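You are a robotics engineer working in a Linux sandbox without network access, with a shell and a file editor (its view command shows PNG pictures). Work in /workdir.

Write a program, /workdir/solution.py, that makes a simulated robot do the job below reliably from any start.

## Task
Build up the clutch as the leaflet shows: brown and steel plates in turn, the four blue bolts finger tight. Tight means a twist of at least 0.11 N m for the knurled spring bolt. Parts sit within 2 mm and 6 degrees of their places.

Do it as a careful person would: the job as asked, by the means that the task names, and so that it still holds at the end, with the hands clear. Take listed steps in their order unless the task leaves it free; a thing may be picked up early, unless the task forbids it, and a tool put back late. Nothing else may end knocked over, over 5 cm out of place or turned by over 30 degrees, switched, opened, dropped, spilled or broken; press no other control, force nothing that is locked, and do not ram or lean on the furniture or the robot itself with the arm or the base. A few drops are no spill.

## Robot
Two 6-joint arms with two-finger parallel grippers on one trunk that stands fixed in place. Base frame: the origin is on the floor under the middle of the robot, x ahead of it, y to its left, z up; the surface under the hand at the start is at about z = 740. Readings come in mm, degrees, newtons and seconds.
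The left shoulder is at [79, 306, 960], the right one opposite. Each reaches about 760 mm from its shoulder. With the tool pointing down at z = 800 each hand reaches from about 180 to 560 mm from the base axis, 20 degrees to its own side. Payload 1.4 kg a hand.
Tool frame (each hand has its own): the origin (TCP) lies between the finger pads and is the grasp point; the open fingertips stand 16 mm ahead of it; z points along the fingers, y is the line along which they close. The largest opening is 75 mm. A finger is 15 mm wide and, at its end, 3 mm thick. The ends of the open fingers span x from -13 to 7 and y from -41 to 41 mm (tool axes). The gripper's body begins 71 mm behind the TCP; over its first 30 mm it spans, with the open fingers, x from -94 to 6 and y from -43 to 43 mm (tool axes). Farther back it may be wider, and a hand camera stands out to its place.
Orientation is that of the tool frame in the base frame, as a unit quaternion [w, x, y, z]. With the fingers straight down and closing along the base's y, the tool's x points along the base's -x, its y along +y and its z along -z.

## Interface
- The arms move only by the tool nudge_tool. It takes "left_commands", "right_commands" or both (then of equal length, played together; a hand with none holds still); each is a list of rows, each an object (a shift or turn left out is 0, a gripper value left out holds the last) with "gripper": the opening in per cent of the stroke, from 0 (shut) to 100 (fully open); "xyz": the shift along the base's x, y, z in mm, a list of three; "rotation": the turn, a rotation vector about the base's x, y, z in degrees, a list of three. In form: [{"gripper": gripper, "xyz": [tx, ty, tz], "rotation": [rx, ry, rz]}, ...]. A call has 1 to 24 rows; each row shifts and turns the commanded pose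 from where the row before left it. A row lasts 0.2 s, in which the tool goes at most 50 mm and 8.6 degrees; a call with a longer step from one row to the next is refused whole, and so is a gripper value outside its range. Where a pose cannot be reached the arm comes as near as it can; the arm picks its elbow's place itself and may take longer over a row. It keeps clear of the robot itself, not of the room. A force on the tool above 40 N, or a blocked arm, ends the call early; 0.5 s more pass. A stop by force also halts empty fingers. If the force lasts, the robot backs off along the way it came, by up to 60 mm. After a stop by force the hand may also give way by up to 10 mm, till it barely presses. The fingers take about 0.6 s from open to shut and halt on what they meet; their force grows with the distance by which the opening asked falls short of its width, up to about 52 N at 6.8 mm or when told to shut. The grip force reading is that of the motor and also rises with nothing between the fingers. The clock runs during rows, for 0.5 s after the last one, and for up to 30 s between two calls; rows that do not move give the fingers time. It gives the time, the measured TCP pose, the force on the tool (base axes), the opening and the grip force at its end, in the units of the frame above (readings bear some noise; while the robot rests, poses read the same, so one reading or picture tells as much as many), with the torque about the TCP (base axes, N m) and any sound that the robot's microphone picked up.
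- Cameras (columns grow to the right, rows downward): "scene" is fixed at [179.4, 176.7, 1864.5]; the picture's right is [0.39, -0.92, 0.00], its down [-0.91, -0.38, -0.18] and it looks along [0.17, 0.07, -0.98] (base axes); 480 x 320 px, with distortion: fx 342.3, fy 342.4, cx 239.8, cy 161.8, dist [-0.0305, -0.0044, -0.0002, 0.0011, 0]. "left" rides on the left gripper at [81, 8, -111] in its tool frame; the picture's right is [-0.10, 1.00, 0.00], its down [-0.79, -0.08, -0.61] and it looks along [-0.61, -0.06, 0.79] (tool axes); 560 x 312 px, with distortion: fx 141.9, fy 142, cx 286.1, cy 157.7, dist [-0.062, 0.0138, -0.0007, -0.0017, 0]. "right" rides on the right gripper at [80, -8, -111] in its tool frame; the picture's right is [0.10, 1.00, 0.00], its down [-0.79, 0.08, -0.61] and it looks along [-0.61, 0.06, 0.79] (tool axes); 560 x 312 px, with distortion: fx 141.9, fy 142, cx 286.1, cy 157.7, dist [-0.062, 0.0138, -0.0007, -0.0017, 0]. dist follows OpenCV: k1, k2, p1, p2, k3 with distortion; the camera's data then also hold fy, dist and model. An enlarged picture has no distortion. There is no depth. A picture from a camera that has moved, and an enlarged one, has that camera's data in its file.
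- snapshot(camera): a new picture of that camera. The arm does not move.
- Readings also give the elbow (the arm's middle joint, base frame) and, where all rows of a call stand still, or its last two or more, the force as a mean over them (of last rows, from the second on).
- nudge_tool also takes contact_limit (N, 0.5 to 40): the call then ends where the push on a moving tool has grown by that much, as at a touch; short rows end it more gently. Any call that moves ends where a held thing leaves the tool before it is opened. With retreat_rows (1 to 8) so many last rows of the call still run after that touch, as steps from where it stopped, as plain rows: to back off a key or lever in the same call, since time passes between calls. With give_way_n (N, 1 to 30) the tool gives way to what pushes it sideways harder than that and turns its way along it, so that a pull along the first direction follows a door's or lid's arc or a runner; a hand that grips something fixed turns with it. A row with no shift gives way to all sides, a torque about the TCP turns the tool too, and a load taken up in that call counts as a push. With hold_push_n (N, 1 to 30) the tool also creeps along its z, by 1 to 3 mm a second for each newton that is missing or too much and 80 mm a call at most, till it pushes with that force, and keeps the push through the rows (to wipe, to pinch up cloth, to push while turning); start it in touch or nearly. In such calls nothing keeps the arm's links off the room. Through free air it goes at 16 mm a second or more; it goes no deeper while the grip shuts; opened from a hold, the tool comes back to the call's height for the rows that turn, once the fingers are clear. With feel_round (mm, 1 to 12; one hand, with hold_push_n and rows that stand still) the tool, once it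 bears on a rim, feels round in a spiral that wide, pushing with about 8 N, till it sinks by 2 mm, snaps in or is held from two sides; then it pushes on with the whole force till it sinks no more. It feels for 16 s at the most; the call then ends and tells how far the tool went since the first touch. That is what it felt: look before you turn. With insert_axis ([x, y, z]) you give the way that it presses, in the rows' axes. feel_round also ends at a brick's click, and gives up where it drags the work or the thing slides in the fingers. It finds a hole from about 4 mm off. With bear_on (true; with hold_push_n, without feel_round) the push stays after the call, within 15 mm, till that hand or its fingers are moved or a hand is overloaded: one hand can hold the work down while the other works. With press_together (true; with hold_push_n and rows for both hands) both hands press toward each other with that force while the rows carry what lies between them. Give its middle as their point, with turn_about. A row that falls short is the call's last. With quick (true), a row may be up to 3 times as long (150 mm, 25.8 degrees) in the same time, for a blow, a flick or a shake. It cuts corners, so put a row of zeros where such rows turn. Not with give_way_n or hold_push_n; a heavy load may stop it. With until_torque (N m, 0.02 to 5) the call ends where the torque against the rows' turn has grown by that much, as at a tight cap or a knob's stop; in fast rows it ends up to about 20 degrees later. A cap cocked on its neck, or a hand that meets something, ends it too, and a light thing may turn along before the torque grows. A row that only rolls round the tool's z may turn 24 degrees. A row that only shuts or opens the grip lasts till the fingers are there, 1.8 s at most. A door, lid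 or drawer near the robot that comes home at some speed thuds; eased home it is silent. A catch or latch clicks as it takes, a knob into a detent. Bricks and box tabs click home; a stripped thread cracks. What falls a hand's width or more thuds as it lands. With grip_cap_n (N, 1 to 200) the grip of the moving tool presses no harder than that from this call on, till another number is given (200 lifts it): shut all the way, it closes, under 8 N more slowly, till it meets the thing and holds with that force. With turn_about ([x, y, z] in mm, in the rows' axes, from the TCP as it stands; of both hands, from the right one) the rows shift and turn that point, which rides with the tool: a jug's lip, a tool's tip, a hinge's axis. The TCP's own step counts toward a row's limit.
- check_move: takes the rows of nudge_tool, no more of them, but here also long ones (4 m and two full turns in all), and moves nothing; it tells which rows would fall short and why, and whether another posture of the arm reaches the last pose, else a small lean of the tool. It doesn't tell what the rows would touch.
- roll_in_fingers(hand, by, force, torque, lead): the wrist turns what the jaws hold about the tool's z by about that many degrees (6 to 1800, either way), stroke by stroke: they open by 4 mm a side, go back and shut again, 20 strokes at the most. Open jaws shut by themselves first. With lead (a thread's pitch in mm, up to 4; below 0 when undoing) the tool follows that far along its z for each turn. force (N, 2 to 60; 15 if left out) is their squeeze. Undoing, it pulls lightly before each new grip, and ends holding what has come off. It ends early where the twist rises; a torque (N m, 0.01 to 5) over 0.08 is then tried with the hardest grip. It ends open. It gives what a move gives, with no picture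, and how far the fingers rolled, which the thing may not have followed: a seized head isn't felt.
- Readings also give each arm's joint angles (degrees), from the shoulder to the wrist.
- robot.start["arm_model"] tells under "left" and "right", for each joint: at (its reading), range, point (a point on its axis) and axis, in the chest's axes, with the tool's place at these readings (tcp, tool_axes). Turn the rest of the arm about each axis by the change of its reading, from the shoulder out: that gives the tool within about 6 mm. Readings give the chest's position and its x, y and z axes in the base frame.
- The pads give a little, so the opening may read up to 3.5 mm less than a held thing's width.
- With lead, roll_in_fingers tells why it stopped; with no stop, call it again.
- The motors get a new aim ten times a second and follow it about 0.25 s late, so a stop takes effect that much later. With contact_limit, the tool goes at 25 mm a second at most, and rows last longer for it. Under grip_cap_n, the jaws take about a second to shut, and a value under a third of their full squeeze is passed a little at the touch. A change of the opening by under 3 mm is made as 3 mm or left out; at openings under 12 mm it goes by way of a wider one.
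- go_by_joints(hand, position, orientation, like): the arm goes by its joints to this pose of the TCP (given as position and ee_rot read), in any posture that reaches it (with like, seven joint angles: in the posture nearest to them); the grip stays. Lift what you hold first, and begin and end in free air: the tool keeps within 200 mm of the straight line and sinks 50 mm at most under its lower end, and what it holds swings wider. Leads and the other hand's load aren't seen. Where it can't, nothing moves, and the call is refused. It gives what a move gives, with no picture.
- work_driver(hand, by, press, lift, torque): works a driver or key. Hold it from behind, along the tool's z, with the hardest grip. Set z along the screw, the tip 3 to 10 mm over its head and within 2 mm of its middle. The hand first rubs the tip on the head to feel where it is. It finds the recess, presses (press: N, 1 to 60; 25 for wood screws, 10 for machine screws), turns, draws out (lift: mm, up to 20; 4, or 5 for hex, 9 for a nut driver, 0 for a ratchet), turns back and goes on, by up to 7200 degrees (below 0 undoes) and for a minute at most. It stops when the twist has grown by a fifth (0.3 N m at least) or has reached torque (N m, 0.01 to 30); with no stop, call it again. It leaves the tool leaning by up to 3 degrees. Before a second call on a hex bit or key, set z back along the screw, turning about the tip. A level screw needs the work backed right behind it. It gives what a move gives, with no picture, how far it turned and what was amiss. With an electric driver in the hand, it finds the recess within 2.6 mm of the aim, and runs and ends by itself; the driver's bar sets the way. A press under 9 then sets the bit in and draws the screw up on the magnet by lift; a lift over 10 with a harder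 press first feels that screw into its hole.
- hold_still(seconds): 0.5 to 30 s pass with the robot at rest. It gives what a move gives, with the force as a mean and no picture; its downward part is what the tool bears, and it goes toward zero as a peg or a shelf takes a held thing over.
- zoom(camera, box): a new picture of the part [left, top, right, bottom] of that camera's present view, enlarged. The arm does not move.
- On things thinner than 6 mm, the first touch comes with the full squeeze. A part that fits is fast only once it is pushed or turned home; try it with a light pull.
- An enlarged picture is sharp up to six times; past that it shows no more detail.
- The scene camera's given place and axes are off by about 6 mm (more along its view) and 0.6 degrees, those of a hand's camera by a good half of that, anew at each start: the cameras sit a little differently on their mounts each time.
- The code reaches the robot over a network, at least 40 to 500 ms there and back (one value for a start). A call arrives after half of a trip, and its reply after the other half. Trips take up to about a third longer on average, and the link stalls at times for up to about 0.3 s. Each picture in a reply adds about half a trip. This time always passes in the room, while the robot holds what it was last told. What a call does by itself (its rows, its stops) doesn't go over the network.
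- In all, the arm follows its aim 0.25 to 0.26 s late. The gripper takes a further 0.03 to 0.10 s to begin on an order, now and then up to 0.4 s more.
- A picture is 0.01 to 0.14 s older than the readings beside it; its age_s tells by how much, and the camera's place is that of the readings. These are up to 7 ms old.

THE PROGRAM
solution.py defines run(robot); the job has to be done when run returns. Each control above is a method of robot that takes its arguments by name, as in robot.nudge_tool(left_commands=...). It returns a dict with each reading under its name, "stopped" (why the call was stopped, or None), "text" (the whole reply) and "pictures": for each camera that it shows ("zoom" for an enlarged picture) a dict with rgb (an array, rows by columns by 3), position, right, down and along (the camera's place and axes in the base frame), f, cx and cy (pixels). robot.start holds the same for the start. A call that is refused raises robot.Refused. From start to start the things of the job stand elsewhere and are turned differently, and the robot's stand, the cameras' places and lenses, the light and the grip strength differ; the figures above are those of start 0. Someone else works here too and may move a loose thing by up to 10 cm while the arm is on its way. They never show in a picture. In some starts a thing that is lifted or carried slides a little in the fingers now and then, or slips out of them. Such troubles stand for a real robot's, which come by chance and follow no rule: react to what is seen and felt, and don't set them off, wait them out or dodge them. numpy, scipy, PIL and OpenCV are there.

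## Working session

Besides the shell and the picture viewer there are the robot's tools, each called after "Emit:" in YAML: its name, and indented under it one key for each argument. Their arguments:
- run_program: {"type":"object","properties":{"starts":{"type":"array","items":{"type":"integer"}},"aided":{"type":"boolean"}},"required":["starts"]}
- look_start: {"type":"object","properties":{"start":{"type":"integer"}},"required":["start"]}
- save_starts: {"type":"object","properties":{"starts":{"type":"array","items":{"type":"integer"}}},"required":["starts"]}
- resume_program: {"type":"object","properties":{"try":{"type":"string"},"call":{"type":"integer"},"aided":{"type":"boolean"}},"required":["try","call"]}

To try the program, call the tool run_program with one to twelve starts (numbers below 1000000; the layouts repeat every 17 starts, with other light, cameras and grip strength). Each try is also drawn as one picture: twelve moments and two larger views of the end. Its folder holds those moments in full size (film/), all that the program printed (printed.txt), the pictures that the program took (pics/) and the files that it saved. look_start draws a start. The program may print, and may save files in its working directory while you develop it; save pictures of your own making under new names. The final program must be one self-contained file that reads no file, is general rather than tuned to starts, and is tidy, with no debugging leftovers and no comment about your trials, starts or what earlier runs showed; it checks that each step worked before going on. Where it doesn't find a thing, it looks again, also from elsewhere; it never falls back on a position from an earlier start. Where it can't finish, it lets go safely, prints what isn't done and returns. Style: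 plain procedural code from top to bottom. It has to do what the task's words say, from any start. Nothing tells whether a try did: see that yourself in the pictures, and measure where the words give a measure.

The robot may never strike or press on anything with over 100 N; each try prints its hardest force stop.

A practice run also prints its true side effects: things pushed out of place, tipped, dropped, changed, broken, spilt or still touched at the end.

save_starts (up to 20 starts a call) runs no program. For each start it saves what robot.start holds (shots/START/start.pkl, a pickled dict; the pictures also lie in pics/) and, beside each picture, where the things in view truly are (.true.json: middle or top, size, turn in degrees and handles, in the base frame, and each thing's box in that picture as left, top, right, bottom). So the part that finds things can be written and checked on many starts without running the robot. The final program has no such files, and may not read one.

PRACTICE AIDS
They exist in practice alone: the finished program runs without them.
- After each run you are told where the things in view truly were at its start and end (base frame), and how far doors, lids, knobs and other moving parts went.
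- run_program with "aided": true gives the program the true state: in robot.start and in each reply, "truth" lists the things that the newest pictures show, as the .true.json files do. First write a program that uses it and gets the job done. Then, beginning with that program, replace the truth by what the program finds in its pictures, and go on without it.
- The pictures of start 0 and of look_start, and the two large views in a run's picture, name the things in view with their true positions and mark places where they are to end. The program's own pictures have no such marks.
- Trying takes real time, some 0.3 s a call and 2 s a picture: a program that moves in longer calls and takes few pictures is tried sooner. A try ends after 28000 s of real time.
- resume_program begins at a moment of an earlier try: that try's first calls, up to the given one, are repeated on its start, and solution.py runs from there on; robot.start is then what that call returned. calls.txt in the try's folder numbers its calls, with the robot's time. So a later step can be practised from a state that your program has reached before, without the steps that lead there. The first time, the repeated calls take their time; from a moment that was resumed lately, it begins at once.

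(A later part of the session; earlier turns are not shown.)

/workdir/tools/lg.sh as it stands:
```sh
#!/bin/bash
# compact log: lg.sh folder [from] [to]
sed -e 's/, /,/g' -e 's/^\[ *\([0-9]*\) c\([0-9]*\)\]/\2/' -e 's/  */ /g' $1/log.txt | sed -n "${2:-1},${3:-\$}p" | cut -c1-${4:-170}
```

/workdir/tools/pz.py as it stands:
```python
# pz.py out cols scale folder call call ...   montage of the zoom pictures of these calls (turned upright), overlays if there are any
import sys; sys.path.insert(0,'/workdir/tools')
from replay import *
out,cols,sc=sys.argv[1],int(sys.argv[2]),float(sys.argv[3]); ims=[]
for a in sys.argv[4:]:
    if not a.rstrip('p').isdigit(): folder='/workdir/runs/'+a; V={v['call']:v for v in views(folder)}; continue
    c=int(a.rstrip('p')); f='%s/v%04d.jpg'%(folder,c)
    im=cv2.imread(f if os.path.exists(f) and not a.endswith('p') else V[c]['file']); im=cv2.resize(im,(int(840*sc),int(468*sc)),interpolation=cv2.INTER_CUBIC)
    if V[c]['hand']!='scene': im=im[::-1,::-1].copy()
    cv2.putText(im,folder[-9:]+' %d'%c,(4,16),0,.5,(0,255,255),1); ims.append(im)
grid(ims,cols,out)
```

Emit:
run_program:
  starts: [0,3,7,1,9,5,13,6,2,8,10,14]
  aided: true

```text
start 0: the program ran to its end; ended at 504 s after 234 calls; force stops 0; side effects: none; picture: runs/033_start0/film.png
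truly, at the start (base frame, mm): clutch basket on its stand middle [499.0, 291.0, 773.0], turned -92.0 degrees; brown friction plate middle [469.0, 674.0, 752.0], turned -68.0 degrees; steel drive plate middle [477.0, 47.0, 752.0], turned -90.0 degrees; brown friction plate middle [468.0, 520.0, 752.0], turned -68.0 degrees; steel drive plate middle [323.0, 47.0, 752.0], turned -90.0 degrees; brown friction plate middle [315.0, 675.0, 752.0], turned -68.0 degrees; steel drive plate middle [323.0, -107.0, 752.0], turned -90.0 degrees; brown friction plate middle [314.0, 521.0, 752.0], turned -68.0 degrees; clutch push rod middle [271.0, 372.0, 762.0], turned -97.0 degrees; clutch pusher middle [264.0, 321.0, 754.0], turned -97.0 degrees; needle thrust bearing middle [258.0, 269.0, 752.0], turned -97.0 degrees; thrust washer middle [251.0, 217.0, 752.0], turned -97.0 degrees; red pressure plate middle [477.0, -107.0, 761.0], turned -90.0 degrees; clutch spring middle [358.0, 361.0, 759.0], turned -97.0 degrees; clutch spring middle [352.0, 310.0, 759.0], turned -97.0 degrees; clutch spring middle [345.0, 258.0, 759.0], turned -97.0 degrees
truly, at the end (base frame, mm): clutch basket on its stand middle [499.0, 291.0, 773.0], turned -92.0 degrees; brown friction plate middle [469.0, 674.0, 752.0], turned -68.0 degrees; steel drive plate middle [499.0, 292.0, 778.0], turned -62.0 degrees; brown friction plate middle [499.0, 291.0, 776.0], turned -92.0 degrees; brown friction plate middle [315.0, 675.0, 752.0], turned -68.0 degrees; steel drive plate middle [325.0, -103.0, 752.0], turned -91.0 degrees; brown friction plate middle [499.0, 291.0, 771.0], turned -92.0 degrees; clutch pusher middle [264.0, 321.0, 754.0], turned -97.0 degrees; needle thrust bearing middle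 [258.0, 269.0, 752.0], turned -97.0 degrees; thrust washer middle [251.0, 217.0, 752.0], turned -97.0 degrees; red pressure plate middle [479.0, -105.0, 761.0], turned -91.0 degrees; clutch spring middle [358.0, 361.0, 759.0], turned -97.0 degrees; clutch spring middle [352.0, 310.0, 759.0], turned -97.0 degrees; clutch spring middle [345.0, 258.0, 759.0], turned -97.0 degrees; knurled spring bolt middle [315.0, 367.0, 757.0], turned -97.0 degrees; knurled spring bolt middle [308.0, 315.0, 757.0], turned -97.0 degrees
brown plate: dropped on purpose
steel plate: dropped on purpose
brown plate: dropped on purpose
steel plate: dropped on purpose

start 3: the program ran to its end; ended at 322 s after 221 calls; force stops 0; side effects: none; picture: runs/033_start3/film.png
truly, at the start (base frame, mm): clutch basket on its stand middle [502.0, 132.0, 773.0], turned -97.0 degrees; brown friction plate middle [480.0, 503.0, 752.0], turned -65.0 degrees; steel drive plate middle [477.0, -103.0, 752.0], turned -90.0 degrees; brown friction plate middle [488.0, 349.0, 752.0], turned -65.0 degrees; steel drive plate middle [323.0, -103.0, 752.0], turned -90.0 degrees; brown friction plate middle [327.0, 496.0, 752.0], turned -65.0 degrees; steel drive plate middle [323.0, -257.0, 752.0], turned -90.0 degrees; brown friction plate middle [334.0, 342.0, 752.0], turned -65.0 degrees; clutch push rod middle [273.0, 202.0, 762.0], turned -95.0 degrees; clutch pusher middle [269.0, 150.0, 754.0], turned -95.0 degrees; needle thrust bearing middle [264.0, 98.0, 752.0], turned -95.0 degrees; thrust washer middle [260.0, 47.0, 752.0], turned -95.0 degrees; red pressure plate middle [477.0, -257.0, 761.0], turned -90.0 degrees; clutch spring middle [361.0, 195.0, 759.0],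 turned -95.0 degrees; clutch spring middle [356.0, 143.0, 759.0], turned -95.0 degrees; clutch spring middle [352.0, 91.0, 759.0], turned -95.0 degrees
truly, at the end (base frame, mm): clutch basket on its stand middle [502.0, 132.0, 773.0], turned -97.0 degrees; brown friction plate middle [480.0, 503.0, 752.0], turned -65.0 degrees; steel drive plate middle [477.0, -103.0, 752.0], turned -90.0 degrees; brown friction plate middle [488.0, 349.0, 752.0], turned -65.0 degrees; steel drive plate middle [503.0, 135.0, 790.0], turned -104.0 degrees; brown friction plate middle [327.0, 496.0, 752.0], turned -65.0 degrees; steel drive plate middle [323.0, -257.0, 752.0], turned -90.0 degrees; brown friction plate middle [502.0, 132.0, 771.0], turned -98.0 degrees; clutch push rod middle [273.0, 202.0, 762.0], turned -95.0 degrees; clutch pusher middle [269.0, 150.0, 754.0], turned -95.0 degrees; needle thrust bearing middle [264.0, 98.0, 752.0], turned -95.0 degrees; thrust washer middle [260.0, 47.0, 752.0], turned -95.0 degrees; red pressure plate middle [477.0, -257.0, 761.0], turned -90.0 degrees; clutch spring middle [361.0, 195.0, 759.0], turned -95.0 degrees; clutch spring middle [356.0, 143.0, 759.0], turned -95.0 degrees; clutch spring middle [352.0, 91.0, 759.0], turned -95.0 degrees
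brown plate: dropped on purpose
steel plate: dropped on purpose
steel plate: the hand comes down on something
steel plate: the basket is lost from sight
steel plate: the basket is lost from sight
steel plate: the basket is lost from sight
steel plate: the basket is lost from sight
steel plate: the basket is lost from sight
steel plate: the basket is lost from sight
steel plate: the basket is lost from sight
steel plate: the basket is lost from sight
steel plate: the basket is lost from sight
Not built in: steel plate, brown plate, steel plate, brown plate, steel plate, brown plate, push rod, pusher, needle bearing, washer, pressure plate, spring, spring, spring, spring, bolt, bolt, bolt, bolt

start 7: the program ran to its end; ended at 485 s after 190 calls; force stops 0; side effects: cl tray b is still touched; cl steel1 is still touched; picture: runs/033_start7/film.png
truly, at the start (base frame, mm): clutch basket on its stand middle [548.0, 131.0, 773.0], turned -82.0 degrees; brown friction plate middle [512.0, 496.0, 752.0], turned -70.0 degrees; steel drive plate middle [527.0, -103.0, 752.0], turned -90.0 degrees; brown friction plate middle [506.0, 342.0, 752.0], turned -70.0 degrees; steel drive plate middle [373.0, -103.0, 752.0], turned -90.0 degrees; brown friction plate middle [358.0, 502.0, 752.0], turned -70.0 degrees; steel drive plate middle [373.0, -257.0, 752.0], turned -90.0 degrees; brown friction plate middle [352.0, 348.0, 752.0], turned -70.0 degrees; clutch push rod middle [319.0, 197.0, 762.0], turned -89.0 degrees; clutch pusher middle [320.0, 145.0, 754.0], turned -89.0 degrees; needle thrust bearing middle [321.0, 93.0, 752.0], turned -89.0 degrees; thrust washer middle [322.0, 41.0, 752.0], turned -89.0 degrees; red pressure plate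 middle [517.0, -244.0, 761.0], turned 14.0 degrees; clutch spring middle [407.0, 199.0, 759.0], turned -89.0 degrees; clutch spring middle [408.0, 147.0, 759.0], turned -89.0 degrees; clutch spring middle [399.0, 75.0, 759.0], turned 157.0 degrees
truly, at the end (base frame, mm): clutch basket on its stand middle [548.0, 131.0, 773.0], turned -82.0 degrees; brown friction plate middle [512.0, 496.0, 752.0], turned -70.0 degrees; steel drive plate middle [527.0, -103.0, 751.0], turned -90.0 degrees; brown friction plate middle [506.0, 342.0, 752.0], turned -70.0 degrees; steel drive plate middle [397.0, -87.0, 750.0], turned -91.0 degrees; brown friction plate middle [358.0, 502.0, 752.0], turned -70.0 degrees; steel drive plate middle [373.0, -258.0, 751.0], turned -90.0 degrees; brown friction plate middle [548.0, 131.0, 771.0], turned -82.0 degrees; clutch push rod middle [319.0, 197.0, 762.0], turned -89.0 degrees; clutch pusher middle [320.0, 145.0, 754.0], turned -89.0 degrees; needle thrust bearing middle [321.0, 93.0, 752.0], turned -89.0 degrees; thrust washer middle [322.0, 41.0, 752.0], turned -89.0 degrees; red pressure plate middle [517.0, -245.0, 761.0], turned 14.0 degrees; clutch spring middle [407.0, 199.0, 759.0], turned -89.0 degrees; clutch spring middle [408.0, 147.0, 759.0], turned -89.0 degrees; clutch spring middle [399.0, 75.0, 759.0], turned 157.0 degrees
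brown plate: dropped on purpose
steel plate: dropped on purpose
steel plate: the hand comes down on something
steel plate: the hand comes down on something

start 1: the program ran to its end; ended at 520 s after 242 calls; force stops 1, the hardest at 40 N; side effects: none; picture: runs/033_start1/film.png
truly, at the start (base frame, mm): clutch basket on its stand middle [501.0, 162.0, 773.0], turned -91.0 degrees; brown friction plate middle [491.0, 566.0, 752.0], turned -70.0 degrees; steel drive plate middle [477.0, -53.0, 752.0], turned -90.0 degrees; brown friction plate middle [485.0, 412.0, 752.0], turned -70.0 degrees; steel drive plate middle [323.0, -53.0, 752.0], turned -90.0 degrees; brown friction plate middle [337.0, 572.0, 752.0], turned -70.0 degrees; steel drive plate middle [323.0, -207.0, 752.0], turned -90.0 degrees; brown friction plate middle [331.0, 418.0, 752.0], turned -70.0 degrees; clutch push rod middle [256.0, 269.0, 762.0], turned -90.0 degrees; clutch pusher middle [256.0, 217.0, 754.0], turned -90.0 degrees; needle thrust bearing middle [256.0, 165.0, 752.0], turned -90.0 degrees; thrust washer middle [256.0, 113.0, 752.0], turned -90.0 degrees; red pressure plate middle [455.0, -188.0, 761.0], turned 89.0 degrees; clutch spring middle [344.0, 269.0, 759.0], turned -90.0 degrees; clutch spring middle [344.0, 217.0, 759.0], turned -90.0 degrees; clutch spring middle [344.0, 181.0, 759.0], turned 113.0 degrees
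truly, at the end (base frame, mm): clutch basket on its stand middle [501.0, 162.0, 773.0], turned -91.0 degrees; brown friction plate middle [491.0, 566.0, 752.0], turned -70.0 degrees; steel drive plate middle [477.0, -53.0, 752.0], turned -90.0 degrees; brown friction plate middle [485.0, 412.0, 752.0], turned -70.0 degrees; steel drive plate middle [323.0, -53.0, 752.0], turned -90.0 degrees; brown friction plate middle [337.0, 572.0, 752.0], turned -70.0 degrees; steel drive plate middle [323.0, -207.0, 752.0], turned -90.0 degrees; brown friction plate middle [331.0, 418.0, 752.0], turned -70.0 degrees; clutch push rod middle [405.0, 223.0, 744.0], turned -97.0 degrees; clutch pusher middle [256.0, 217.0, 754.0], turned -90.0 degrees; needle thrust bearing middle [256.0, 165.0, 752.0], turned -90.0 degrees; thrust washer middle [256.0, 113.0, 752.0], turned -90.0 degrees; red pressure plate middle [455.0, -188.0, 761.0], turned 89.0 degrees; clutch spring middle [344.0, 269.0, 759.0], turned -90.0 degrees; clutch spring middle [344.0, 217.0, 759.0], turned -90.0 degrees; knurled spring bolt middle [300.0, 269.0, 757.0], turned -90.0 degrees
push rod: the push rod is lost from sight
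push rod: dropped on purpose
push rod: the push rod is lost from sight
push rod: the left arm stopped: stopped in row 5 (left hand): the force on the tool passed its limit at 40 N (the readings are from after the stop); the commanded pose is now the measured one
push rod: the push rod is lost from sight

start 9: the program ran to its end; ended at 575 s after 239 calls; force stops 0; side effects: none; picture: runs/033_start9/film.png
truly, at the start (base frame, mm): clutch basket on its stand middle [586.0, 149.0, 773.0], turned -82.0 degrees; brown friction plate middle [596.0, 556.0, 752.0], turned -74.0 degrees; steel drive plate middle [577.0, -53.0, 752.0], turned -90.0 degrees; brown friction plate middle [579.0, 403.0, 752.0], turned -74.0 degrees; steel drive plate middle [423.0, -53.0, 752.0], turned -90.0 degrees; brown friction plate middle [443.0, 573.0, 752.0], turned -74.0 degrees; steel drive plate middle [423.0, -207.0, 752.0], turned -90.0 degrees; brown friction plate middle [426.0, 420.0, 752.0], turned -74.0 degrees; clutch push rod middle [364.0, 248.0, 762.0], turned -90.0 degrees; clutch pusher middle [364.0, 196.0, 754.0], turned -90.0 degrees; needle thrust bearing middle [364.0, 144.0, 752.0], turned -90.0 degrees; thrust washer middle [364.0, 92.0, 752.0], turned -90.0 degrees; red pressure plate middle [595.0, -208.0, 761.0], turned 146.0 degrees; clutch spring middle [452.0, 248.0, 759.0], turned -90.0 degrees; clutch spring middle [571.0, 272.0, 755.0], turned -175.0 degrees; clutch spring middle [452.0, 144.0, 759.0], turned -90.0 degrees
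truly, at the end (base frame, mm): clutch basket on its stand middle [586.0, 149.0, 773.0], turned -82.0 degrees; brown friction plate middle [596.0, 556.0, 752.0], turned -74.0 degrees; steel drive plate middle [577.0, -53.0, 752.0], turned -90.0 degrees; brown friction plate middle [579.0, 403.0, 752.0], turned -74.0 degrees; steel drive plate middle [423.0, -53.0, 752.0], turned -90.0 degrees; brown friction plate middle [443.0, 573.0, 752.0], turned -74.0 degrees; steel drive plate middle [423.0, -207.0, 752.0], turned -90.0 degrees; brown friction plate middle [426.0, 420.0, 752.0], turned -74.0 degrees; clutch push rod middle [420.0, 211.0, 748.0], turned -138.0 degrees; clutch pusher middle [364.0, 196.0, 754.0], turned -90.0 degrees; needle thrust bearing middle [364.0, 144.0, 752.0], turned -90.0 degrees; thrust washer middle [364.0, 93.0, 752.0], turned -90.0 degrees; red pressure plate middle [595.0, -208.0, 761.0], turned 146.0 degrees; clutch spring middle [452.0, 248.0, 759.0], turned -90.0 degrees; clutch spring middle [571.0, 272.0, 755.0], turned -175.0 degrees; clutch spring middle [452.0, 144.0, 759.0], turned -90.0 degrees
push rod: dropped on purpose
push rod: the push rod is not where it was seen
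push rod: the push rod is not where it was seen
push rod: the push rod is lost from sight

start 5: the program ran to its end; ended at 391 s after 244 calls; force stops 0; side effects: none; picture: runs/033_start5/film.png
truly, at the start (base frame, mm): clutch basket on its stand middle [491.0, 241.0, 773.0], turned -81.0 degrees; brown friction plate middle [458.0, 602.0, 752.0], turned -67.0 degrees; steel drive plate middle [477.0, -3.0, 752.0], turned -90.0 degrees; brown friction plate middle [458.0, 448.0, 752.0], turned -67.0 degrees; steel drive plate middle [323.0, -3.0, 752.0], turned -90.0 degrees; brown friction plate middle [304.0, 601.0, 752.0], turned -67.0 degrees; steel drive plate middle [323.0, -157.0, 752.0], turned -90.0 degrees; brown friction plate middle [304.0, 447.0, 752.0], turned -67.0 degrees; clutch push rod middle [267.0, 296.0, 762.0], turned -96.0 degrees; clutch pusher middle [261.0, 244.0, 754.0], turned -96.0 degrees; needle thrust bearing middle [256.0, 192.0, 752.0], turned -96.0 degrees; thrust washer middle [251.0, 141.0, 752.0], turned -96.0 degrees; red pressure plate middle [516.0, -150.0, 761.0], turned 105.0 degrees; clutch spring middle [354.0, 287.0, 759.0], turned -96.0 degrees; clutch spring middle [349.0, 235.0, 759.0], turned -96.0 degrees; clutch spring middle [344.0, 184.0, 759.0], turned -96.0 degrees
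truly, at the end (base frame, mm): clutch basket on its stand middle [491.0, 241.0, 773.0], turned -81.0 degrees; brown friction plate middle [458.0, 602.0, 752.0], turned -67.0 degrees; steel drive plate middle [477.0, -3.0, 752.0], turned -90.0 degrees; brown friction plate middle [458.0, 448.0, 752.0], turned -67.0 degrees; steel drive plate middle [323.0, -3.0, 752.0], turned -90.0 degrees; brown friction plate middle [304.0, 601.0, 752.0], turned -67.0 degrees; steel drive plate middle [323.0, -157.0, 752.0], turned -90.0 degrees; brown friction plate middle [304.0, 447.0, 752.0], turned -67.0 degrees; clutch pusher middle [491.0, 241.0, 787.0], turned -53.0 degrees; needle thrust bearing middle [491.0, 240.0, 787.0], turned 90.0 degrees; thrust washer middle [491.0, 240.0, 789.0], turned -75.0 degrees; red pressure plate middle [516.0, -150.0, 761.0], turned 105.0 degrees; clutch spring middle [354.0, 287.0, 759.0], turned -96.0 degrees; clutch spring middle [349.0, 235.0, 759.0], turned -96.0 degrees; clutch spring middle [344.0, 183.0, 759.0], turned -96.0 degrees; knurled spring bolt middle [310.0, 291.0, 757.0], turned -96.0 degrees
needle bearing: dropped on purpose
washer: dropped on purpose
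The clutch is built up and its four bolts are tight.

start 13: the program ran to its end; ended at 326 s after 225 calls; force stops 0; side effects: none; picture: runs/033_start13/film.png
truly, at the start (base frame, mm): clutch basket on its stand middle [534.0, 54.0, 773.0], turned -83.0 degrees; brown friction plate middle [561.0, 424.0, 752.0], turned -69.0 degrees; steel drive plate middle [527.0, -203.0, 752.0], turned -90.0 degrees; brown friction plate middle [557.0, 270.0, 752.0], turned -69.0 degrees; steel drive plate middle [373.0, -203.0, 752.0], turned -90.0 degrees; brown friction plate middle [407.0, 428.0, 752.0], turned -69.0 degrees; steel drive plate middle [373.0, -357.0, 752.0], turned -90.0 degrees; brown friction plate middle [403.0, 274.0, 752.0], turned -69.0 degrees; clutch push rod middle [314.0, 98.0, 762.0], turned -90.0 degrees; clutch pusher middle [314.0, 46.0, 754.0], turned -90.0 degrees; needle thrust bearing middle [314.0, -6.0, 752.0], turned -90.0 degrees; thrust washer middle [314.0, -58.0, 752.0], turned -90.0 degrees; red pressure plate middle [527.0, -357.0, 761.0], turned -90.0 degrees; clutch spring middle [402.0, 98.0, 759.0], turned -90.0 degrees; clutch spring middle [414.0, 50.0, 759.0], turned 30.0 degrees; clutch spring middle [402.0, -6.0, 759.0], turned -90.0 degrees
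truly, at the end (base frame, mm): clutch basket on its stand middle [534.0, 54.0, 773.0], turned -83.0 degrees; brown friction plate middle [561.0, 424.0, 752.0], turned -69.0 degrees; steel drive plate middle [527.0, -203.0, 752.0], turned -90.0 degrees; brown friction plate middle [557.0, 270.0, 752.0], turned -69.0 degrees; steel drive plate middle [373.0, -203.0, 752.0], turned -90.0 degrees; brown friction plate middle [407.0, 428.0, 752.0], turned -69.0 degrees; steel drive plate middle [373.0, -357.0, 752.0], turned -90.0 degrees; brown friction plate middle [403.0, 274.0, 752.0], turned -69.0 degrees; clutch pusher middle [534.0, 53.0, 787.0], turned -84.0 degrees; needle thrust bearing middle [535.0, 54.0, 787.0], turned -55.0 degrees; thrust washer middle [535.0, 53.0, 789.0], turned -73.0 degrees; red pressure plate middle [527.0, -357.0, 761.0], turned -90.0 degrees; clutch spring middle [402.0, 98.0, 759.0], turned -89.0 degrees; clutch spring middle [411.0, 47.0, 759.0], turned 32.0 degrees; clutch spring middle [405.0, -5.0, 759.0], turned -90.0 degrees; clutch spring middle [401.0, -61.0, 759.0], turned -90.0 degrees
needle bearing: dropped on purpose
washer: dropped on purpose
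The clutch is built up and its four bolts are tight.

start 6: the program ran to its end; ended at 608 s after 312 calls; force stops 0; side effects: none; picture: runs/033_start6/film.png
truly, at the start (base frame, mm): clutch basket on its stand middle [536.0, 234.0, 773.0], turned -83.0 degrees; brown friction plate middle [520.0, 589.0, 752.0], turned -69.0 degrees; steel drive plate middle [527.0, -3.0, 752.0], turned -90.0 degrees; brown friction plate middle [515.0, 435.0, 752.0], turned -69.0 degrees; steel drive plate middle [373.0, -3.0, 752.0], turned -90.0 degrees; brown friction plate middle [366.0, 594.0, 752.0], turned -69.0 degrees; steel drive plate middle [373.0, -157.0, 752.0], turned -90.0 degrees; brown friction plate middle [361.0, 440.0, 752.0], turned -69.0 degrees; clutch push rod middle [314.0, 298.0, 762.0], turned -90.0 degrees; clutch pusher middle [314.0, 246.0, 754.0], turned -90.0 degrees; needle thrust bearing middle [314.0, 194.0, 752.0], turned -90.0 degrees; thrust washer middle [314.0, 142.0, 752.0], turned -90.0 degrees; red pressure plate middle [527.0, -157.0, 761.0], turned -90.0 degrees; clutch spring middle [402.0, 298.0, 759.0], turned -90.0 degrees; clutch spring middle [402.0, 246.0, 759.0], turned -90.0 degrees; clutch spring middle [416.0, 213.0, 759.0], turned -100.0 degrees
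truly, at the end (base frame, mm): clutch basket on its stand middle [536.0, 234.0, 773.0], turned -83.0 degrees; brown friction plate middle [520.0, 589.0, 752.0], turned -69.0 degrees; steel drive plate middle [527.0, -3.0, 752.0], turned -90.0 degrees; brown friction plate middle [515.0, 435.0, 752.0], turned -69.0 degrees; steel drive plate middle [373.0, -3.0, 752.0], turned -90.0 degrees; brown friction plate middle [366.0, 594.0, 752.0], turned -69.0 degrees; steel drive plate middle [373.0, -157.0, 752.0], turned -90.0 degrees; brown friction plate middle [361.0, 440.0, 752.0], turned -69.0 degrees; clutch push rod middle [314.0, 298.0, 762.0], turned -90.0 degrees; clutch pusher middle [314.0, 246.0, 754.0], turned -90.0 degrees; needle thrust bearing middle [314.0, 194.0, 752.0], turned -90.0 degrees; thrust washer middle [314.0, 142.0, 752.0], turned -90.0 degrees; red pressure plate middle [527.0, -157.0, 761.0], turned -90.0 degrees; clutch spring middle [470.0, 534.0, 753.0], turned 35.0 degrees; clutch spring middle [518.0, 213.0, 785.0], turned -93.0 degrees; clutch spring middle [430.0, 510.0, 753.0], turned -149.0 degrees
spring: dropped on purpose
spring: dropped on purpose
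spring: dropped on purpose
spring: the left arm fell short of its goal

start 2: the program ran to its end; ended at 577 s after 361 calls; force stops 0; side effects: none; picture: runs/033_start2/film.png
truly, at the start (base frame, mm): clutch basket on its stand middle [590.0, 79.0, 773.0], turned -92.0 degrees; brown friction plate middle [584.0, 459.0, 752.0], turned -62.0 degrees; steel drive plate middle [577.0, -153.0, 752.0], turned -90.0 degrees; brown friction plate middle [598.0, 306.0, 752.0], turned -62.0 degrees; steel drive plate middle [423.0, -153.0, 752.0], turned -90.0 degrees; brown friction plate middle [430.0, 445.0, 752.0], turned -62.0 degrees; steel drive plate middle [423.0, -307.0, 752.0], turned -90.0 degrees; brown friction plate middle [444.0, 292.0, 752.0], turned -62.0 degrees; clutch push rod middle [359.0, 143.0, 762.0], turned -93.0 degrees; clutch pusher middle [357.0, 91.0, 754.0], turned -93.0 degrees; needle thrust bearing middle [354.0, 39.0, 752.0], turned -93.0 degrees; thrust washer middle [352.0, -13.0, 752.0], turned -93.0 degrees; red pressure plate middle [577.0, -307.0, 761.0], turned -90.0 degrees; clutch spring middle [456.0, 158.0, 759.0], turned 66.0 degrees; clutch spring middle [458.0, 73.0, 759.0], turned 35.0 degrees; clutch spring middle [442.0, 35.0, 759.0], turned -93.0 degrees
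truly, at the end (base frame, mm): clutch basket on its stand middle [590.0, 79.0, 773.0], turned -92.0 degrees; brown friction plate middle [584.0, 459.0, 752.0], turned -62.0 degrees; steel drive plate middle [577.0, -153.0, 752.0], turned -90.0 degrees; brown friction plate middle [598.0, 306.0, 752.0], turned -62.0 degrees; steel drive plate middle [423.0, -153.0, 752.0], turned -90.0 degrees; brown friction plate middle [430.0, 445.0, 752.0], turned -62.0 degrees; steel drive plate middle [423.0, -307.0, 752.0], turned -90.0 degrees; brown friction plate middle [444.0, 292.0, 752.0], turned -62.0 degrees; clutch push rod middle [359.0, 143.0, 762.0], turned -93.0 degrees; clutch pusher middle [357.0, 91.0, 754.0], turned -93.0 degrees; needle thrust bearing middle [354.0, 39.0, 752.0], turned -93.0 degrees; thrust washer middle [352.0, -13.0, 752.0], turned -93.0 degrees; red pressure plate middle [577.0, -307.0, 761.0], turned -90.0 degrees; clutch spring middle [520.0, 366.0, 753.0], turned 14.0 degrees; clutch spring middle [490.0, 66.0, 749.0], turned 88.0 degrees; clutch spring middle [488.0, -27.0, 749.0], turned 60.0 degrees
spring: dropped on purpose
spring: dropped on purpose
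spring: dropped on purpose
spring: the left arm fell short of its goal
spring: the left arm fell short of its goal

start 8: the program ran to its end; ended at 550 s after 230 calls; force stops 1, the hardest at 45 N; side effects: none; picture: runs/033_start8/film.png
truly, at the start (base frame, mm): clutch basket on its stand middle [526.0, 137.0, 773.0], turned -88.0 degrees; brown friction plate middle [533.0, 513.0, 752.0], turned -66.0 degrees; steel drive plate middle [527.0, -103.0, 752.0], turned -90.0 degrees; brown friction plate middle [537.0, 359.0, 752.0], turned -66.0 degrees; steel drive plate middle [373.0, -103.0, 752.0], turned -90.0 degrees; brown friction plate middle [379.0, 510.0, 752.0], turned -66.0 degrees; steel drive plate middle [373.0, -257.0, 752.0], turned -90.0 degrees; brown friction plate middle [383.0, 356.0, 752.0], turned -66.0 degrees; clutch push rod middle [305.0, 212.0, 762.0], turned -89.0 degrees; clutch pusher middle [306.0, 160.0, 754.0], turned -89.0 degrees; needle thrust bearing middle [307.0, 108.0, 752.0], turned -89.0 degrees; thrust washer middle [308.0, 56.0, 752.0], turned -89.0 degrees; red pressure plate middle [527.0, -257.0, 761.0], turned -90.0 degrees; clutch spring middle [393.0, 214.0, 759.0], turned -89.0 degrees; clutch spring middle [394.0, 162.0, 759.0], turned -89.0 degrees; clutch spring middle [386.0, 110.0, 759.0], turned -112.0 degrees
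truly, at the end (base frame, mm): clutch basket on its stand middle [526.0, 137.0, 773.0], turned -88.0 degrees; brown friction plate middle [533.0, 513.0, 752.0], turned -66.0 degrees; steel drive plate middle [527.0, -103.0, 752.0], turned -90.0 degrees; brown friction plate middle [536.0, 359.0, 752.0], turned -66.0 degrees; steel drive plate middle [373.0, -103.0, 752.0], turned -90.0 degrees; brown friction plate middle [379.0, 510.0, 752.0], turned -67.0 degrees; steel drive plate middle [373.0, -257.0, 752.0], turned -90.0 degrees; brown friction plate middle [379.0, 358.0, 752.0], turned -68.0 degrees; clutch push rod middle [305.0, 212.0, 762.0], turned -89.0 degrees; clutch pusher middle [306.0, 160.0, 754.0], turned -89.0 degrees; needle thrust bearing middle [307.0, 108.0, 752.0], turned -89.0 degrees; thrust washer middle [308.0, 56.0, 752.0], turned -89.0 degrees; red pressure plate middle [527.0, -257.0, 761.0], turned -90.0 degrees; clutch spring middle [393.0, 214.0, 759.0], turned -89.0 degrees; clutch spring middle [394.0, 162.0, 759.0], turned -89.0 degrees; clutch spring middle [386.0, 110.0, 759.0], turned -112.0 degrees
bolt: dropped on purpose
bolt: the left arm stopped: stopped in row 12 (left hand): the force on the tool passed its limit at 45 N (the readings are from after the stop); the commanded pose is now the measured one
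bolt: the hand comes down on something

start 10: the program ran to its end; ended at 433 s after 208 calls; force stops 0; side effects: none; picture: runs/033_start10/film.png
truly, at the start (base frame, mm): clutch basket on its stand middle [507.0, 105.0, 773.0], turned -93.0 degrees; brown friction plate middle [495.0, 510.0, 752.0], turned -76.0 degrees; steel drive plate middle [461.0, -105.0, 752.0], turned -92.0 degrees; brown friction plate middle [473.0, 358.0, 752.0], turned -76.0 degrees; steel drive plate middle [307.0, -100.0, 752.0], turned -92.0 degrees; brown friction plate middle [342.0, 532.0, 752.0], turned -76.0 degrees; steel drive plate middle [302.0, -254.0, 752.0], turned -92.0 degrees; brown friction plate middle [320.0, 380.0, 752.0], turned -76.0 degrees; clutch push rod middle [264.0, 198.0, 762.0], turned -90.0 degrees; clutch pusher middle [264.0, 146.0, 754.0], turned -90.0 degrees; needle thrust bearing middle [264.0, 94.0, 752.0], turned -90.0 degrees; thrust washer middle [264.0, 42.0, 752.0], turned -90.0 degrees; red pressure plate middle [469.0, -257.0, 761.0], turned -178.0 degrees; clutch spring middle [397.0, 87.0, 755.0], turned -179.0 degrees; clutch spring middle [345.0, 185.0, 759.0], turned 84.0 degrees; clutch spring middle [352.0, 94.0, 759.0], turned -90.0 degrees
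truly, at the end (base frame, mm): clutch basket on its stand middle [507.0, 105.0, 773.0], turned -93.0 degrees; brown friction plate middle [494.0, 510.0, 752.0], turned -76.0 degrees; steel drive plate middle [461.0, -105.0, 752.0], turned -92.0 degrees; brown friction plate middle [473.0, 358.0, 752.0], turned -76.0 degrees; steel drive plate middle [307.0, -100.0, 752.0], turned -92.0 degrees; brown friction plate middle [342.0, 532.0, 752.0], turned -76.0 degrees; steel drive plate middle [302.0, -254.0, 752.0], turned -92.0 degrees; brown friction plate middle [320.0, 380.0, 752.0], turned -76.0 degrees; clutch push rod middle [264.0, 198.0, 762.0], turned -90.0 degrees; clutch pusher middle [264.0, 146.0, 754.0], turned -90.0 degrees; needle thrust bearing middle [264.0, 94.0, 752.0], turned -90.0 degrees; thrust washer middle [264.0, 42.0, 752.0], turned -90.0 degrees; red pressure plate middle [469.0, -257.0, 761.0], turned -178.0 degrees; clutch spring middle [397.0, 87.0, 755.0], turned -179.0 degrees; clutch spring middle [345.0, 185.0, 759.0], turned 84.0 degrees; clutch spring middle [352.0, 94.0, 759.0], turned -90.0 degrees
bolt: dropped on purpose
bolt: the bolt is lost from sight
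bolt: the hand comes down on something

start 14: the program ran to its end; ended at 517 s after 234 calls; force stops 1, the hardest at 40 N; side effects: none; picture: runs/033_start14/film.png
truly, at the start (base frame, mm): clutch basket on its stand middle [564.0, 12.0, 773.0], turned 90.0 degrees; brown friction plate middle [548.0, 413.0, 752.0], turned -67.0 degrees; steel drive plate middle [527.0, -203.0, 752.0], turned -90.0 degrees; brown friction plate middle [550.0, 259.0, 752.0], turned -67.0 degrees; steel drive plate middle [373.0, -203.0, 752.0], turned -90.0 degrees; brown friction plate middle [394.0, 411.0, 752.0], turned -67.0 degrees; steel drive plate middle [373.0, -357.0, 752.0], turned -90.0 degrees; brown friction plate middle [396.0, 257.0, 752.0], turned -67.0 degrees; clutch push rod middle [310.0, 103.0, 762.0], turned -94.0 degrees; clutch pusher middle [306.0, 51.0, 754.0], turned -94.0 degrees; needle thrust bearing middle [303.0, -1.0, 752.0], turned -94.0 degrees; thrust washer middle [300.0, -53.0, 752.0], turned -94.0 degrees; red pressure plate middle [570.0, -350.0, 761.0], turned -17.0 degrees; clutch spring middle [397.0, 97.0, 759.0], turned -94.0 degrees; clutch spring middle [394.0, 46.0, 759.0], turned -94.0 degrees; clutch spring middle [443.0, 54.0, 755.0], turned -91.0 degrees
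truly, at the end (base frame, mm): clutch basket on its stand middle [564.0, 12.0, 773.0], turned 90.0 degrees; brown friction plate middle [548.0, 413.0, 752.0], turned -67.0 degrees; steel drive plate middle [527.0, -203.0, 752.0], turned -90.0 degrees; brown friction plate middle [550.0, 259.0, 752.0], turned -67.0 degrees; steel drive plate middle [373.0, -203.0, 752.0], turned -90.0 degrees; brown friction plate middle [394.0, 411.0, 749.0], turned -71.0 degrees; steel drive plate middle [373.0, -357.0, 752.0], turned -90.0 degrees; brown friction plate middle [395.0, 258.0, 752.0], turned -67.0 degrees; clutch pusher middle [307.0, 51.0, 754.0], turned -94.0 degrees; needle thrust bearing middle [303.0, -1.0, 752.0], turned -94.0 degrees; thrust washer middle [300.0, -53.0, 752.0], turned -94.0 degrees; red pressure plate middle [570.0, -350.0, 761.0], turned -17.0 degrees; clutch spring middle [398.0, 97.0, 759.0], turned -94.0 degrees; clutch spring middle [394.0, 45.0, 759.0], turned -94.0 degrees; clutch spring middle [443.0, 54.0, 755.0], turned -92.0 degrees; clutch spring middle [500.0, 122.0, 755.0], turned -5.0 degrees
bolt: dropped on purpose
bolt: the bolt is lost from sight
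bolt: the hand comes down on something
```

```bash
cd /workdir; for s in 0 3 7 1 9 5 13 6 2 8 10 14; do echo "== $s"; grep -h "DONE\|LIMIT\|CRASH" runs/033_start$s/log.txt | tail -2| cut -c1-100; done; tools/lg.sh runs/033_start3 | grep -v "held\|basket\| part " | sed -n '4,200p' | cut -c1-200 | head -70
```

```text
== 0
[ 492 c230] DONE 4 steel plate real 1742 cpu 309
[ 503 c234] LIMIT
== 3
[ 140 c84] DONE 1 brown plate real 586 cpu 95
== 7
[ 176 c80] DONE 1 brown plate real 568 cpu 101
[ 484 c190] LIMIT
== 1
[ 520 c242] LIMIT
== 9
[ 567 c239] LIMIT
== 5
[ 276 c178] DONE 3 needle bearing real 734 cpu 88
[ 384 c243] DONE 4 washer real 1056 cpu 115
== 13
[ 222 c161] DONE 3 needle bearing real 643 cpu 72
[ 318 c223] DONE 4 washer real 916 cpu 97
== 6
[ 212 c123] DONE 2 spring real 587 cpu 74
[ 607 c312] LIMIT
== 2
[ 187 c133] DONE 2 spring real 581 cpu 71
[ 575 c361] LIMIT
== 8
[ 543 c230] LIMIT
== 10
[ 430 c208] LIMIT
== 14
[ 512 c234] LIMIT
37 find left {'brown pl': (1,[0.96,0.21])}
37 found brown plate [-12.69,-0.4,-6.23,1.99,3.48,-3.72] 4.01 1 False
37 plan left brown plate [503.0,134.0,794.0] w 17.5 head 22 lean 9 12 cost 3 20
39 steer 0.0 aside [-2.66,-0.85,0.15] above 13.04 turn 0.45 pressed 0.0
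41 steer 0.0 aside [-0.8,1.45,0.1] above -0.58 turn 0.53 pressed 0.0
43 steer 0.0 aside [-0.5,1.09,0.07] above 0.02 turn 0.39 pressed 0.0
44 grip 17.2 52.9 [0.41,-1.09,0.18,-0.19,0.32,-0.1]
48 DROP brown plate [376.94,289.29,840.32] 2 10
48 TROUBLE brown plate RuntimeError dropped on purpose
49 LOOSE brown plate [376.94,289.29,840.32] [([480.0,503.0,752.0],[751.0,754.0],0),([488.0,349.0,752.0],[751.0,754.0],0),([327.0,496.0,752.0],[751.0,754.0],0),([350.0,348
52 green tray 1.0 ([-0.47,0.16,1.11,0.12,1.43,0.0],np.float64(1.0))
52 landmark green tray [-0.18,0.21,0.0,0.0,0.0,0.0]
62 fallen brown plate [(1.0,[350.0,349.0,12.0],0),(1.0,[350.0,349.0,12.0],0),(0.89,[350.0,349.0,12.0],0),(0.27,[349.0,349.0,22.0],14)]
62 plan left brown plate [503.0,134.0,794.0] w 17.5 head 21 lean 9 12 cost 4 18
64 green tray 0.86 ([1.3,-11.82,-5.21,-0.91,0.47,-0.26],np.float64(0.32))
65 fallen brown plate [(0.95,[350.0,340.0,7.0],1),(0.94,[350.0,340.0,7.0],1),(0.94,[350.0,340.0,7.0],1),(0.37,[350.0,341.0,15.0],11)]
65 found brown plate [-4.28,-7.66,-5.05,-0.71,-0.24,-89.87] 0.65 0 False
65 plan left brown plate [503.0,134.0,794.0] w 17.5 head 21 lean 8 12 cost 5 20
67 steer 0.0 aside [-3.05,1.84,0.26] above 14.72 turn 0.28 pressed 0.0
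69 steer 0.0 aside [-0.96,-0.1,0.06] above -1.08 turn 0.34 pressed 0.0
70 grip 17.5 52.7 [-0.09,0.89,3.87,-0.24,0.22,-0.08]
71 bring left brown plate 270 2.41 [15.14,49.9,75.03,46.83,90.44,3.94]
76 steer 3.5 aside [-1.33,-0.03,0.09] above 11.56 turn 0.27 pressed 0.0
78 steer 3.5 aside [-0.9,0.15,0.06] above 2.52 turn 0.18 pressed 0.0
80 lower -2.0 aside [-1.47,0.54,0.11] above -1.85 turn 0.15 [-4.6,0.5,1.3]
83 SEAT brown plate 0.98 [-0.13,0.02,-0.46,-0.19,-0.19,-0.01]
84 TRUE brown plate [502.0,132.0] -97.0 [(0.0,0.0,[770.0,773.0],0)]
84 DONE 1 brown plate real 586 cpu 95
84 plan left steel plate [503.0,134.0,792.0] w 13.1 head -19 lean 8 12 cost 21 47
86 find left {'steel pl': (1,[1.0,0.27,0.17,0.17])}
86 found steel plate [22.9,-4.91,-3.97,1.23,-1.11,0.26] 1.66 1 False
86 plan left steel plate [503.0,134.0,792.0] w 13.1 head -19 lean 9 12 cost 22 48
89 steer 0.0 aside [-2.61,1.64,0.2] above 10.68 turn 0.27 pressed 0.0
91 steer 0.0 aside [-0.7,-0.47,0.02] above 0.41 turn 0.14 pressed 0.0
92 grip 11.6 52.8 [0.81,0.27,-0.29,-0.13,0.07,0.01]
96 DROP steel plate [371.55,-74.96,838.29] 1 9
96 TROUBLE steel plate RuntimeError dropped on purpose
97 LOOSE steel plate [371.55,-74.96,838.29] [([477.0,-103.0,752.0],[751.0,753.0],0),([326.0,-107.0,752.0],[751.0,753.0],0),([323.0,-257.0,752.0],[751.0,753.0],0)]
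101 green tray 1.0 ([-0.5,0.17,1.18,0.09,1.43,-0.0],np.float64(1.0))
101 landmark green tray [-0.2,0.22,0.0,0.0,0.0,-0.0]
112 fallen steel plate [(1.0,[329.0,-105.0,11.0],0),(1.0,[329.0,-105.0,11.0],0),(1.0,[329.0,-105.0,11.0],0),(0.2,[321.0,-88.0,48.0],56)]
112 plan left steel plate [503.0,134.0,792.0] w 13.1 head -19 lean 17 20 cost 27 54
114 green tray 0.78 ([8.48,-5.79,1.31,0.18,0.58,-0.2],np.float64(0.49))
115 fallen steel plate [(np.float64(0.99),[335.0,-113.0,15.0],0),(np.float64(0.98),[335.0,-113.0,15.0],0),(np.float64(0.98),[335.0,-113.0,15.0],0),(0.24,[312.0,-101.0,23.
115 found steel plate [5.42,-7.37,3.63,0.36,0.12,-0.07] 0.31 0 False
115 plan left steel plate [503.0,134.0,792.0] w 13.1 head -19 lean 17 20 cost 27 55
117 steer 0.0 aside [-1.21,1.39,0.13] above 12.13 turn 0.16 pressed 0.0
119 steer 0.0 aside [-1.98,1.48,0.18] above 0.51 turn 0.24 pressed 0.0
121 steer 0.0 aside [-0.27,2.24,0.12] above 0.11 turn 0.43 pressed 0.0
123 steer 0.0 aside [0.34,-2.01,-0.12] above 4.25 turn 0.14 pressed 2.92
125 steer 0.0 aside [-2.0,1.47,0.18] above -0.12 turn 0.47 pressed 0.0
127 steer 0.0 aside [1.7,-1.55,-0.17] above 4.32 turn 0.06 pressed 3.51
129 steer 0.0 aside [-0.64,1.8,0.12] above -0.58 turn 0.47 pressed 0.0
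130 grip 11.6 53.0 [0.16,-1.9,3.92,-0.43,-0.17,0.01]
131 bring left steel plate 0 6.77 [14.31,49.93,72.69,40.84,89.16,-11.86]
136 steer 3.5 aside [-3.63,1.31,0.25] above 12.0 turn 0.35 pressed 0.0
138 steer 3.5 aside [-0.15,-0.64,-0.0] above 5.07 turn 0.49 pressed 1.72
140 lower 0.0 aside [-0.41,-0.59,0.02] above 3.37 turn 0.42 [2.0,-1.1,10.0]
142 lower -3.0 aside [-0.28,-0.37,0.01] above 2.87 turn 0.48 [0.6,-0.4,13.5]
145 SEAT steel plate 0.1 [0.16,0.27,0.58,-0.16,0.06,0.47]
145 HANG steel plate 1.0 [-0.12,-1.96,16.6,1.68,-0.79,-6.65]
145 tamp 52.42 16 0 [12.22,49.0,18.6] 61.37 1.85
147 steer 4.0 aside [-1.6,-0.7,0.08] above 39.21 turn 0.88 pressed 0.0
149 steer 4.0 aside [-1.5,2.09,0.16] above 5.66 turn 0.96 pressed 1.5
151 steer 4.0 aside [-0.53,0.81,0.06] above 5.55 turn 0.78 pressed 1.5
152 press -1.55 [-0.71,-0.26,0.51] [-1.0,-0.5,3.7]
153 press 2.45 [-0.08,0.28,1.4] [-1.0,0.3,5.9]
154 press 6.45 [0.16,0.52,0.39] [-0.3,-0.9,2.3]
155 press 10.45 [0.19,-0.14,-0.22] [-0.1,0.2,2.0]
156 press 14.45 [0.02,0.5,1.17] [-4.3,1.2,6.5]
```

```bash
cd /workdir; tools/lg.sh runs/033_start3 | awk '$1>=156' | cut -c1-170 | head -50; python3 tools/pz.py /tmp/a.png 3 0.8 033_start3 139 145 166 168 170 176 2>&1 | tail -3
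```

```text
156 press 14.45 [0.02,0.5,1.17] [-4.3,1.2,6.5]
157 press 18.45 [0.05,0.25,4.26] [1.6,0.2,13.5]
158 press 22.45 [-0.01,0.69,7.55] [0.3,-0.1,17.5]
160 basket 0.85 
160 SEAT steel plate 0.24 [0.77,0.36,0.45,1.66,-0.63,0.51]
160 HANG steel plate 0.97 [1.19,3.65,17.44,-16.69,5.57,-6.98]
160 tamp 86.67 16 345 [-18.23,-44.47,19.35] -111.98 17.58
162 basket 0.83 
162 steer 4.0 aside [-9.51,-1.86,0.59] above 37.78 turn 0.58 pressed 0.0
164 basket 0.82 
164 steer 4.0 aside [-0.89,-0.73,0.05] above 19.87 turn 0.4 pressed 1.98
166 basket 0.86 
166 steer 4.0 aside [-2.27,-4.26,0.06] above 10.59 turn 1.33 pressed 5.98
168 basket 0.86 
168 steer 4.0 aside [4.22,0.03,-0.29] above 7.07 turn 1.05 pressed 8.57
168 TROUBLE steel plate RuntimeError the hand comes down on something
169 LOOSE steel plate [503.03,133.98,794.87] [([477.0,-103.0,752.0],[751.0,753.0],0),([503.0,135.0,789.0],[777.0,800.0],10),([323.0,-257.0,752.0],[751.0,753.0],0)]
173 basket 0.88 ([1.76,0.32,-1.52,-0.18,-0.51,-0.02],np.float64(1.0))
173 landmark basket [1.1,0.19,0.0,0.0,0.0,-0.02]
174 green tray 1.0 ([-0.49,0.16,1.17,0.16,1.47,0.01],np.float64(1.0))
174 landmark green tray [-0.19,0.2,0.0,0.0,0.0,0.01]
175 basket 0.0 ([0.0,0.0,0.0,0.0,0.0,0.0],np.float64(0.0))
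176 basket 0.0 ([0.0,0.0,0.0,0.0,0.0,0.0],np.float64(0.0))
176 TROUBLE steel plate RuntimeError the basket is lost from sight
177 LOOSE steel plate [503.03,133.98,794.87] [([477.0,-103.0,752.0],[751.0,753.0],0),([503.0,135.0,790.0],[777.0,802.0],11),([323.0,-257.0,752.0],[751.0,753.0],0)]
178 basket 0.88 ([1.75,0.32,-1.5,-0.17,-0.51,-0.01],np.float64(1.0))
178 landmark basket [1.1,0.19,0.0,0.0,0.0,-0.01]
179 green tray 1.0 ([-0.46,0.17,1.11,0.11,1.42,0.01],np.float64(1.0))
179 landmark green tray [-0.17,0.21,0.0,0.0,0.0,0.01]
180 basket 0.0 ([0.0,0.0,0.0,0.0,0.0,0.0],np.float64(0.0))
181 basket 0.0 ([0.0,0.0,0.0,0.0,0.0,0.0],np.float64(0.0))
181 TROUBLE steel plate RuntimeError the basket is lost from sight
182 LOOSE steel plate [503.03,133.98,794.87] [([477.0,-103.0,752.0],[751.0,753.0],0),([503.0,135.0,790.0],[777.0,802.0],11),([323.0,-257.0,752.0],[751.0,753.0],0)]
183 basket 0.88 ([1.76,0.31,-1.51,-0.19,-0.52,-0.02],np.float64(1.0))
183 landmark basket [1.11,0.18,0.0,0.0,0.0,-0.02]
184 green tray 1.0 ([-0.48,0.17,1.17,0.12,1.44,-0.0],np.float64(1.0))
184 landmark green tray [-0.18,0.22,0.0,0.0,0.0,-0.0]
185 basket 0.0 ([0.0,0.0,0.0,0.0,0.0,0.0],np.float64(0.0))
186 basket 0.0 ([0.0,0.0,0.0,0.0,0.0,0.0],np.float64(0.0))
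186 TROUBLE steel plate RuntimeError the basket is lost from sight
187 LOOSE steel plate [503.03,133.98,794.87] [([477.0,-103.0,752.0],[751.0,753.0],0),([503.0,135.0,790.0],[777.0,802.0],11),([323.0,-257.0,752.0],[751.0,753.0],0)]
188 basket 0.88 ([1.76,0.31,-1.53,-0.19,-0.51,-0.02],np.float64(1.0))
188 landmark basket [1.1,0.18,0.0,0.0,0.0,-0.02]
189 green tray 1.0 ([-0.49,0.17,1.13,0.11,1.45,-0.0],np.float64(1.0))
189 landmark green tray [-0.19,0.21,0.0,0.0,0.0,-0.0]
190 basket 0.0 ([0.0,0.0,0.0,0.0,0.0,0.0],np.float64(0.0))
191 basket 0.0 ([0.0,0.0,0.0,0.0,0.0,0.0],np.float64(0.0))
191 TROUBLE steel plate RuntimeError the basket is lost from sight
192 LOOSE steel plate [503.03,133.98,794.87] [([477.0,-103.0,752.0],[751.0,753.0],0),([503.0,135.0,790.0],[777.0,802.0],11),([323.0,-257.0,752.0],[751.0,753.0],0)]
193 basket 0.88 ([1.77,0.32,-1.52,-0.17,-0.52,-0.02],np.float64(1.0))
    im=cv2.imread(f if os.path.exists(f) and not a.endswith('p') else V[c]['file']); im=cv2.resize(im,(int(840*sc),int(468*sc)),interpolation=cv2.INTER_CUBIC)
                                                                      ~^^^
KeyError: 139
```

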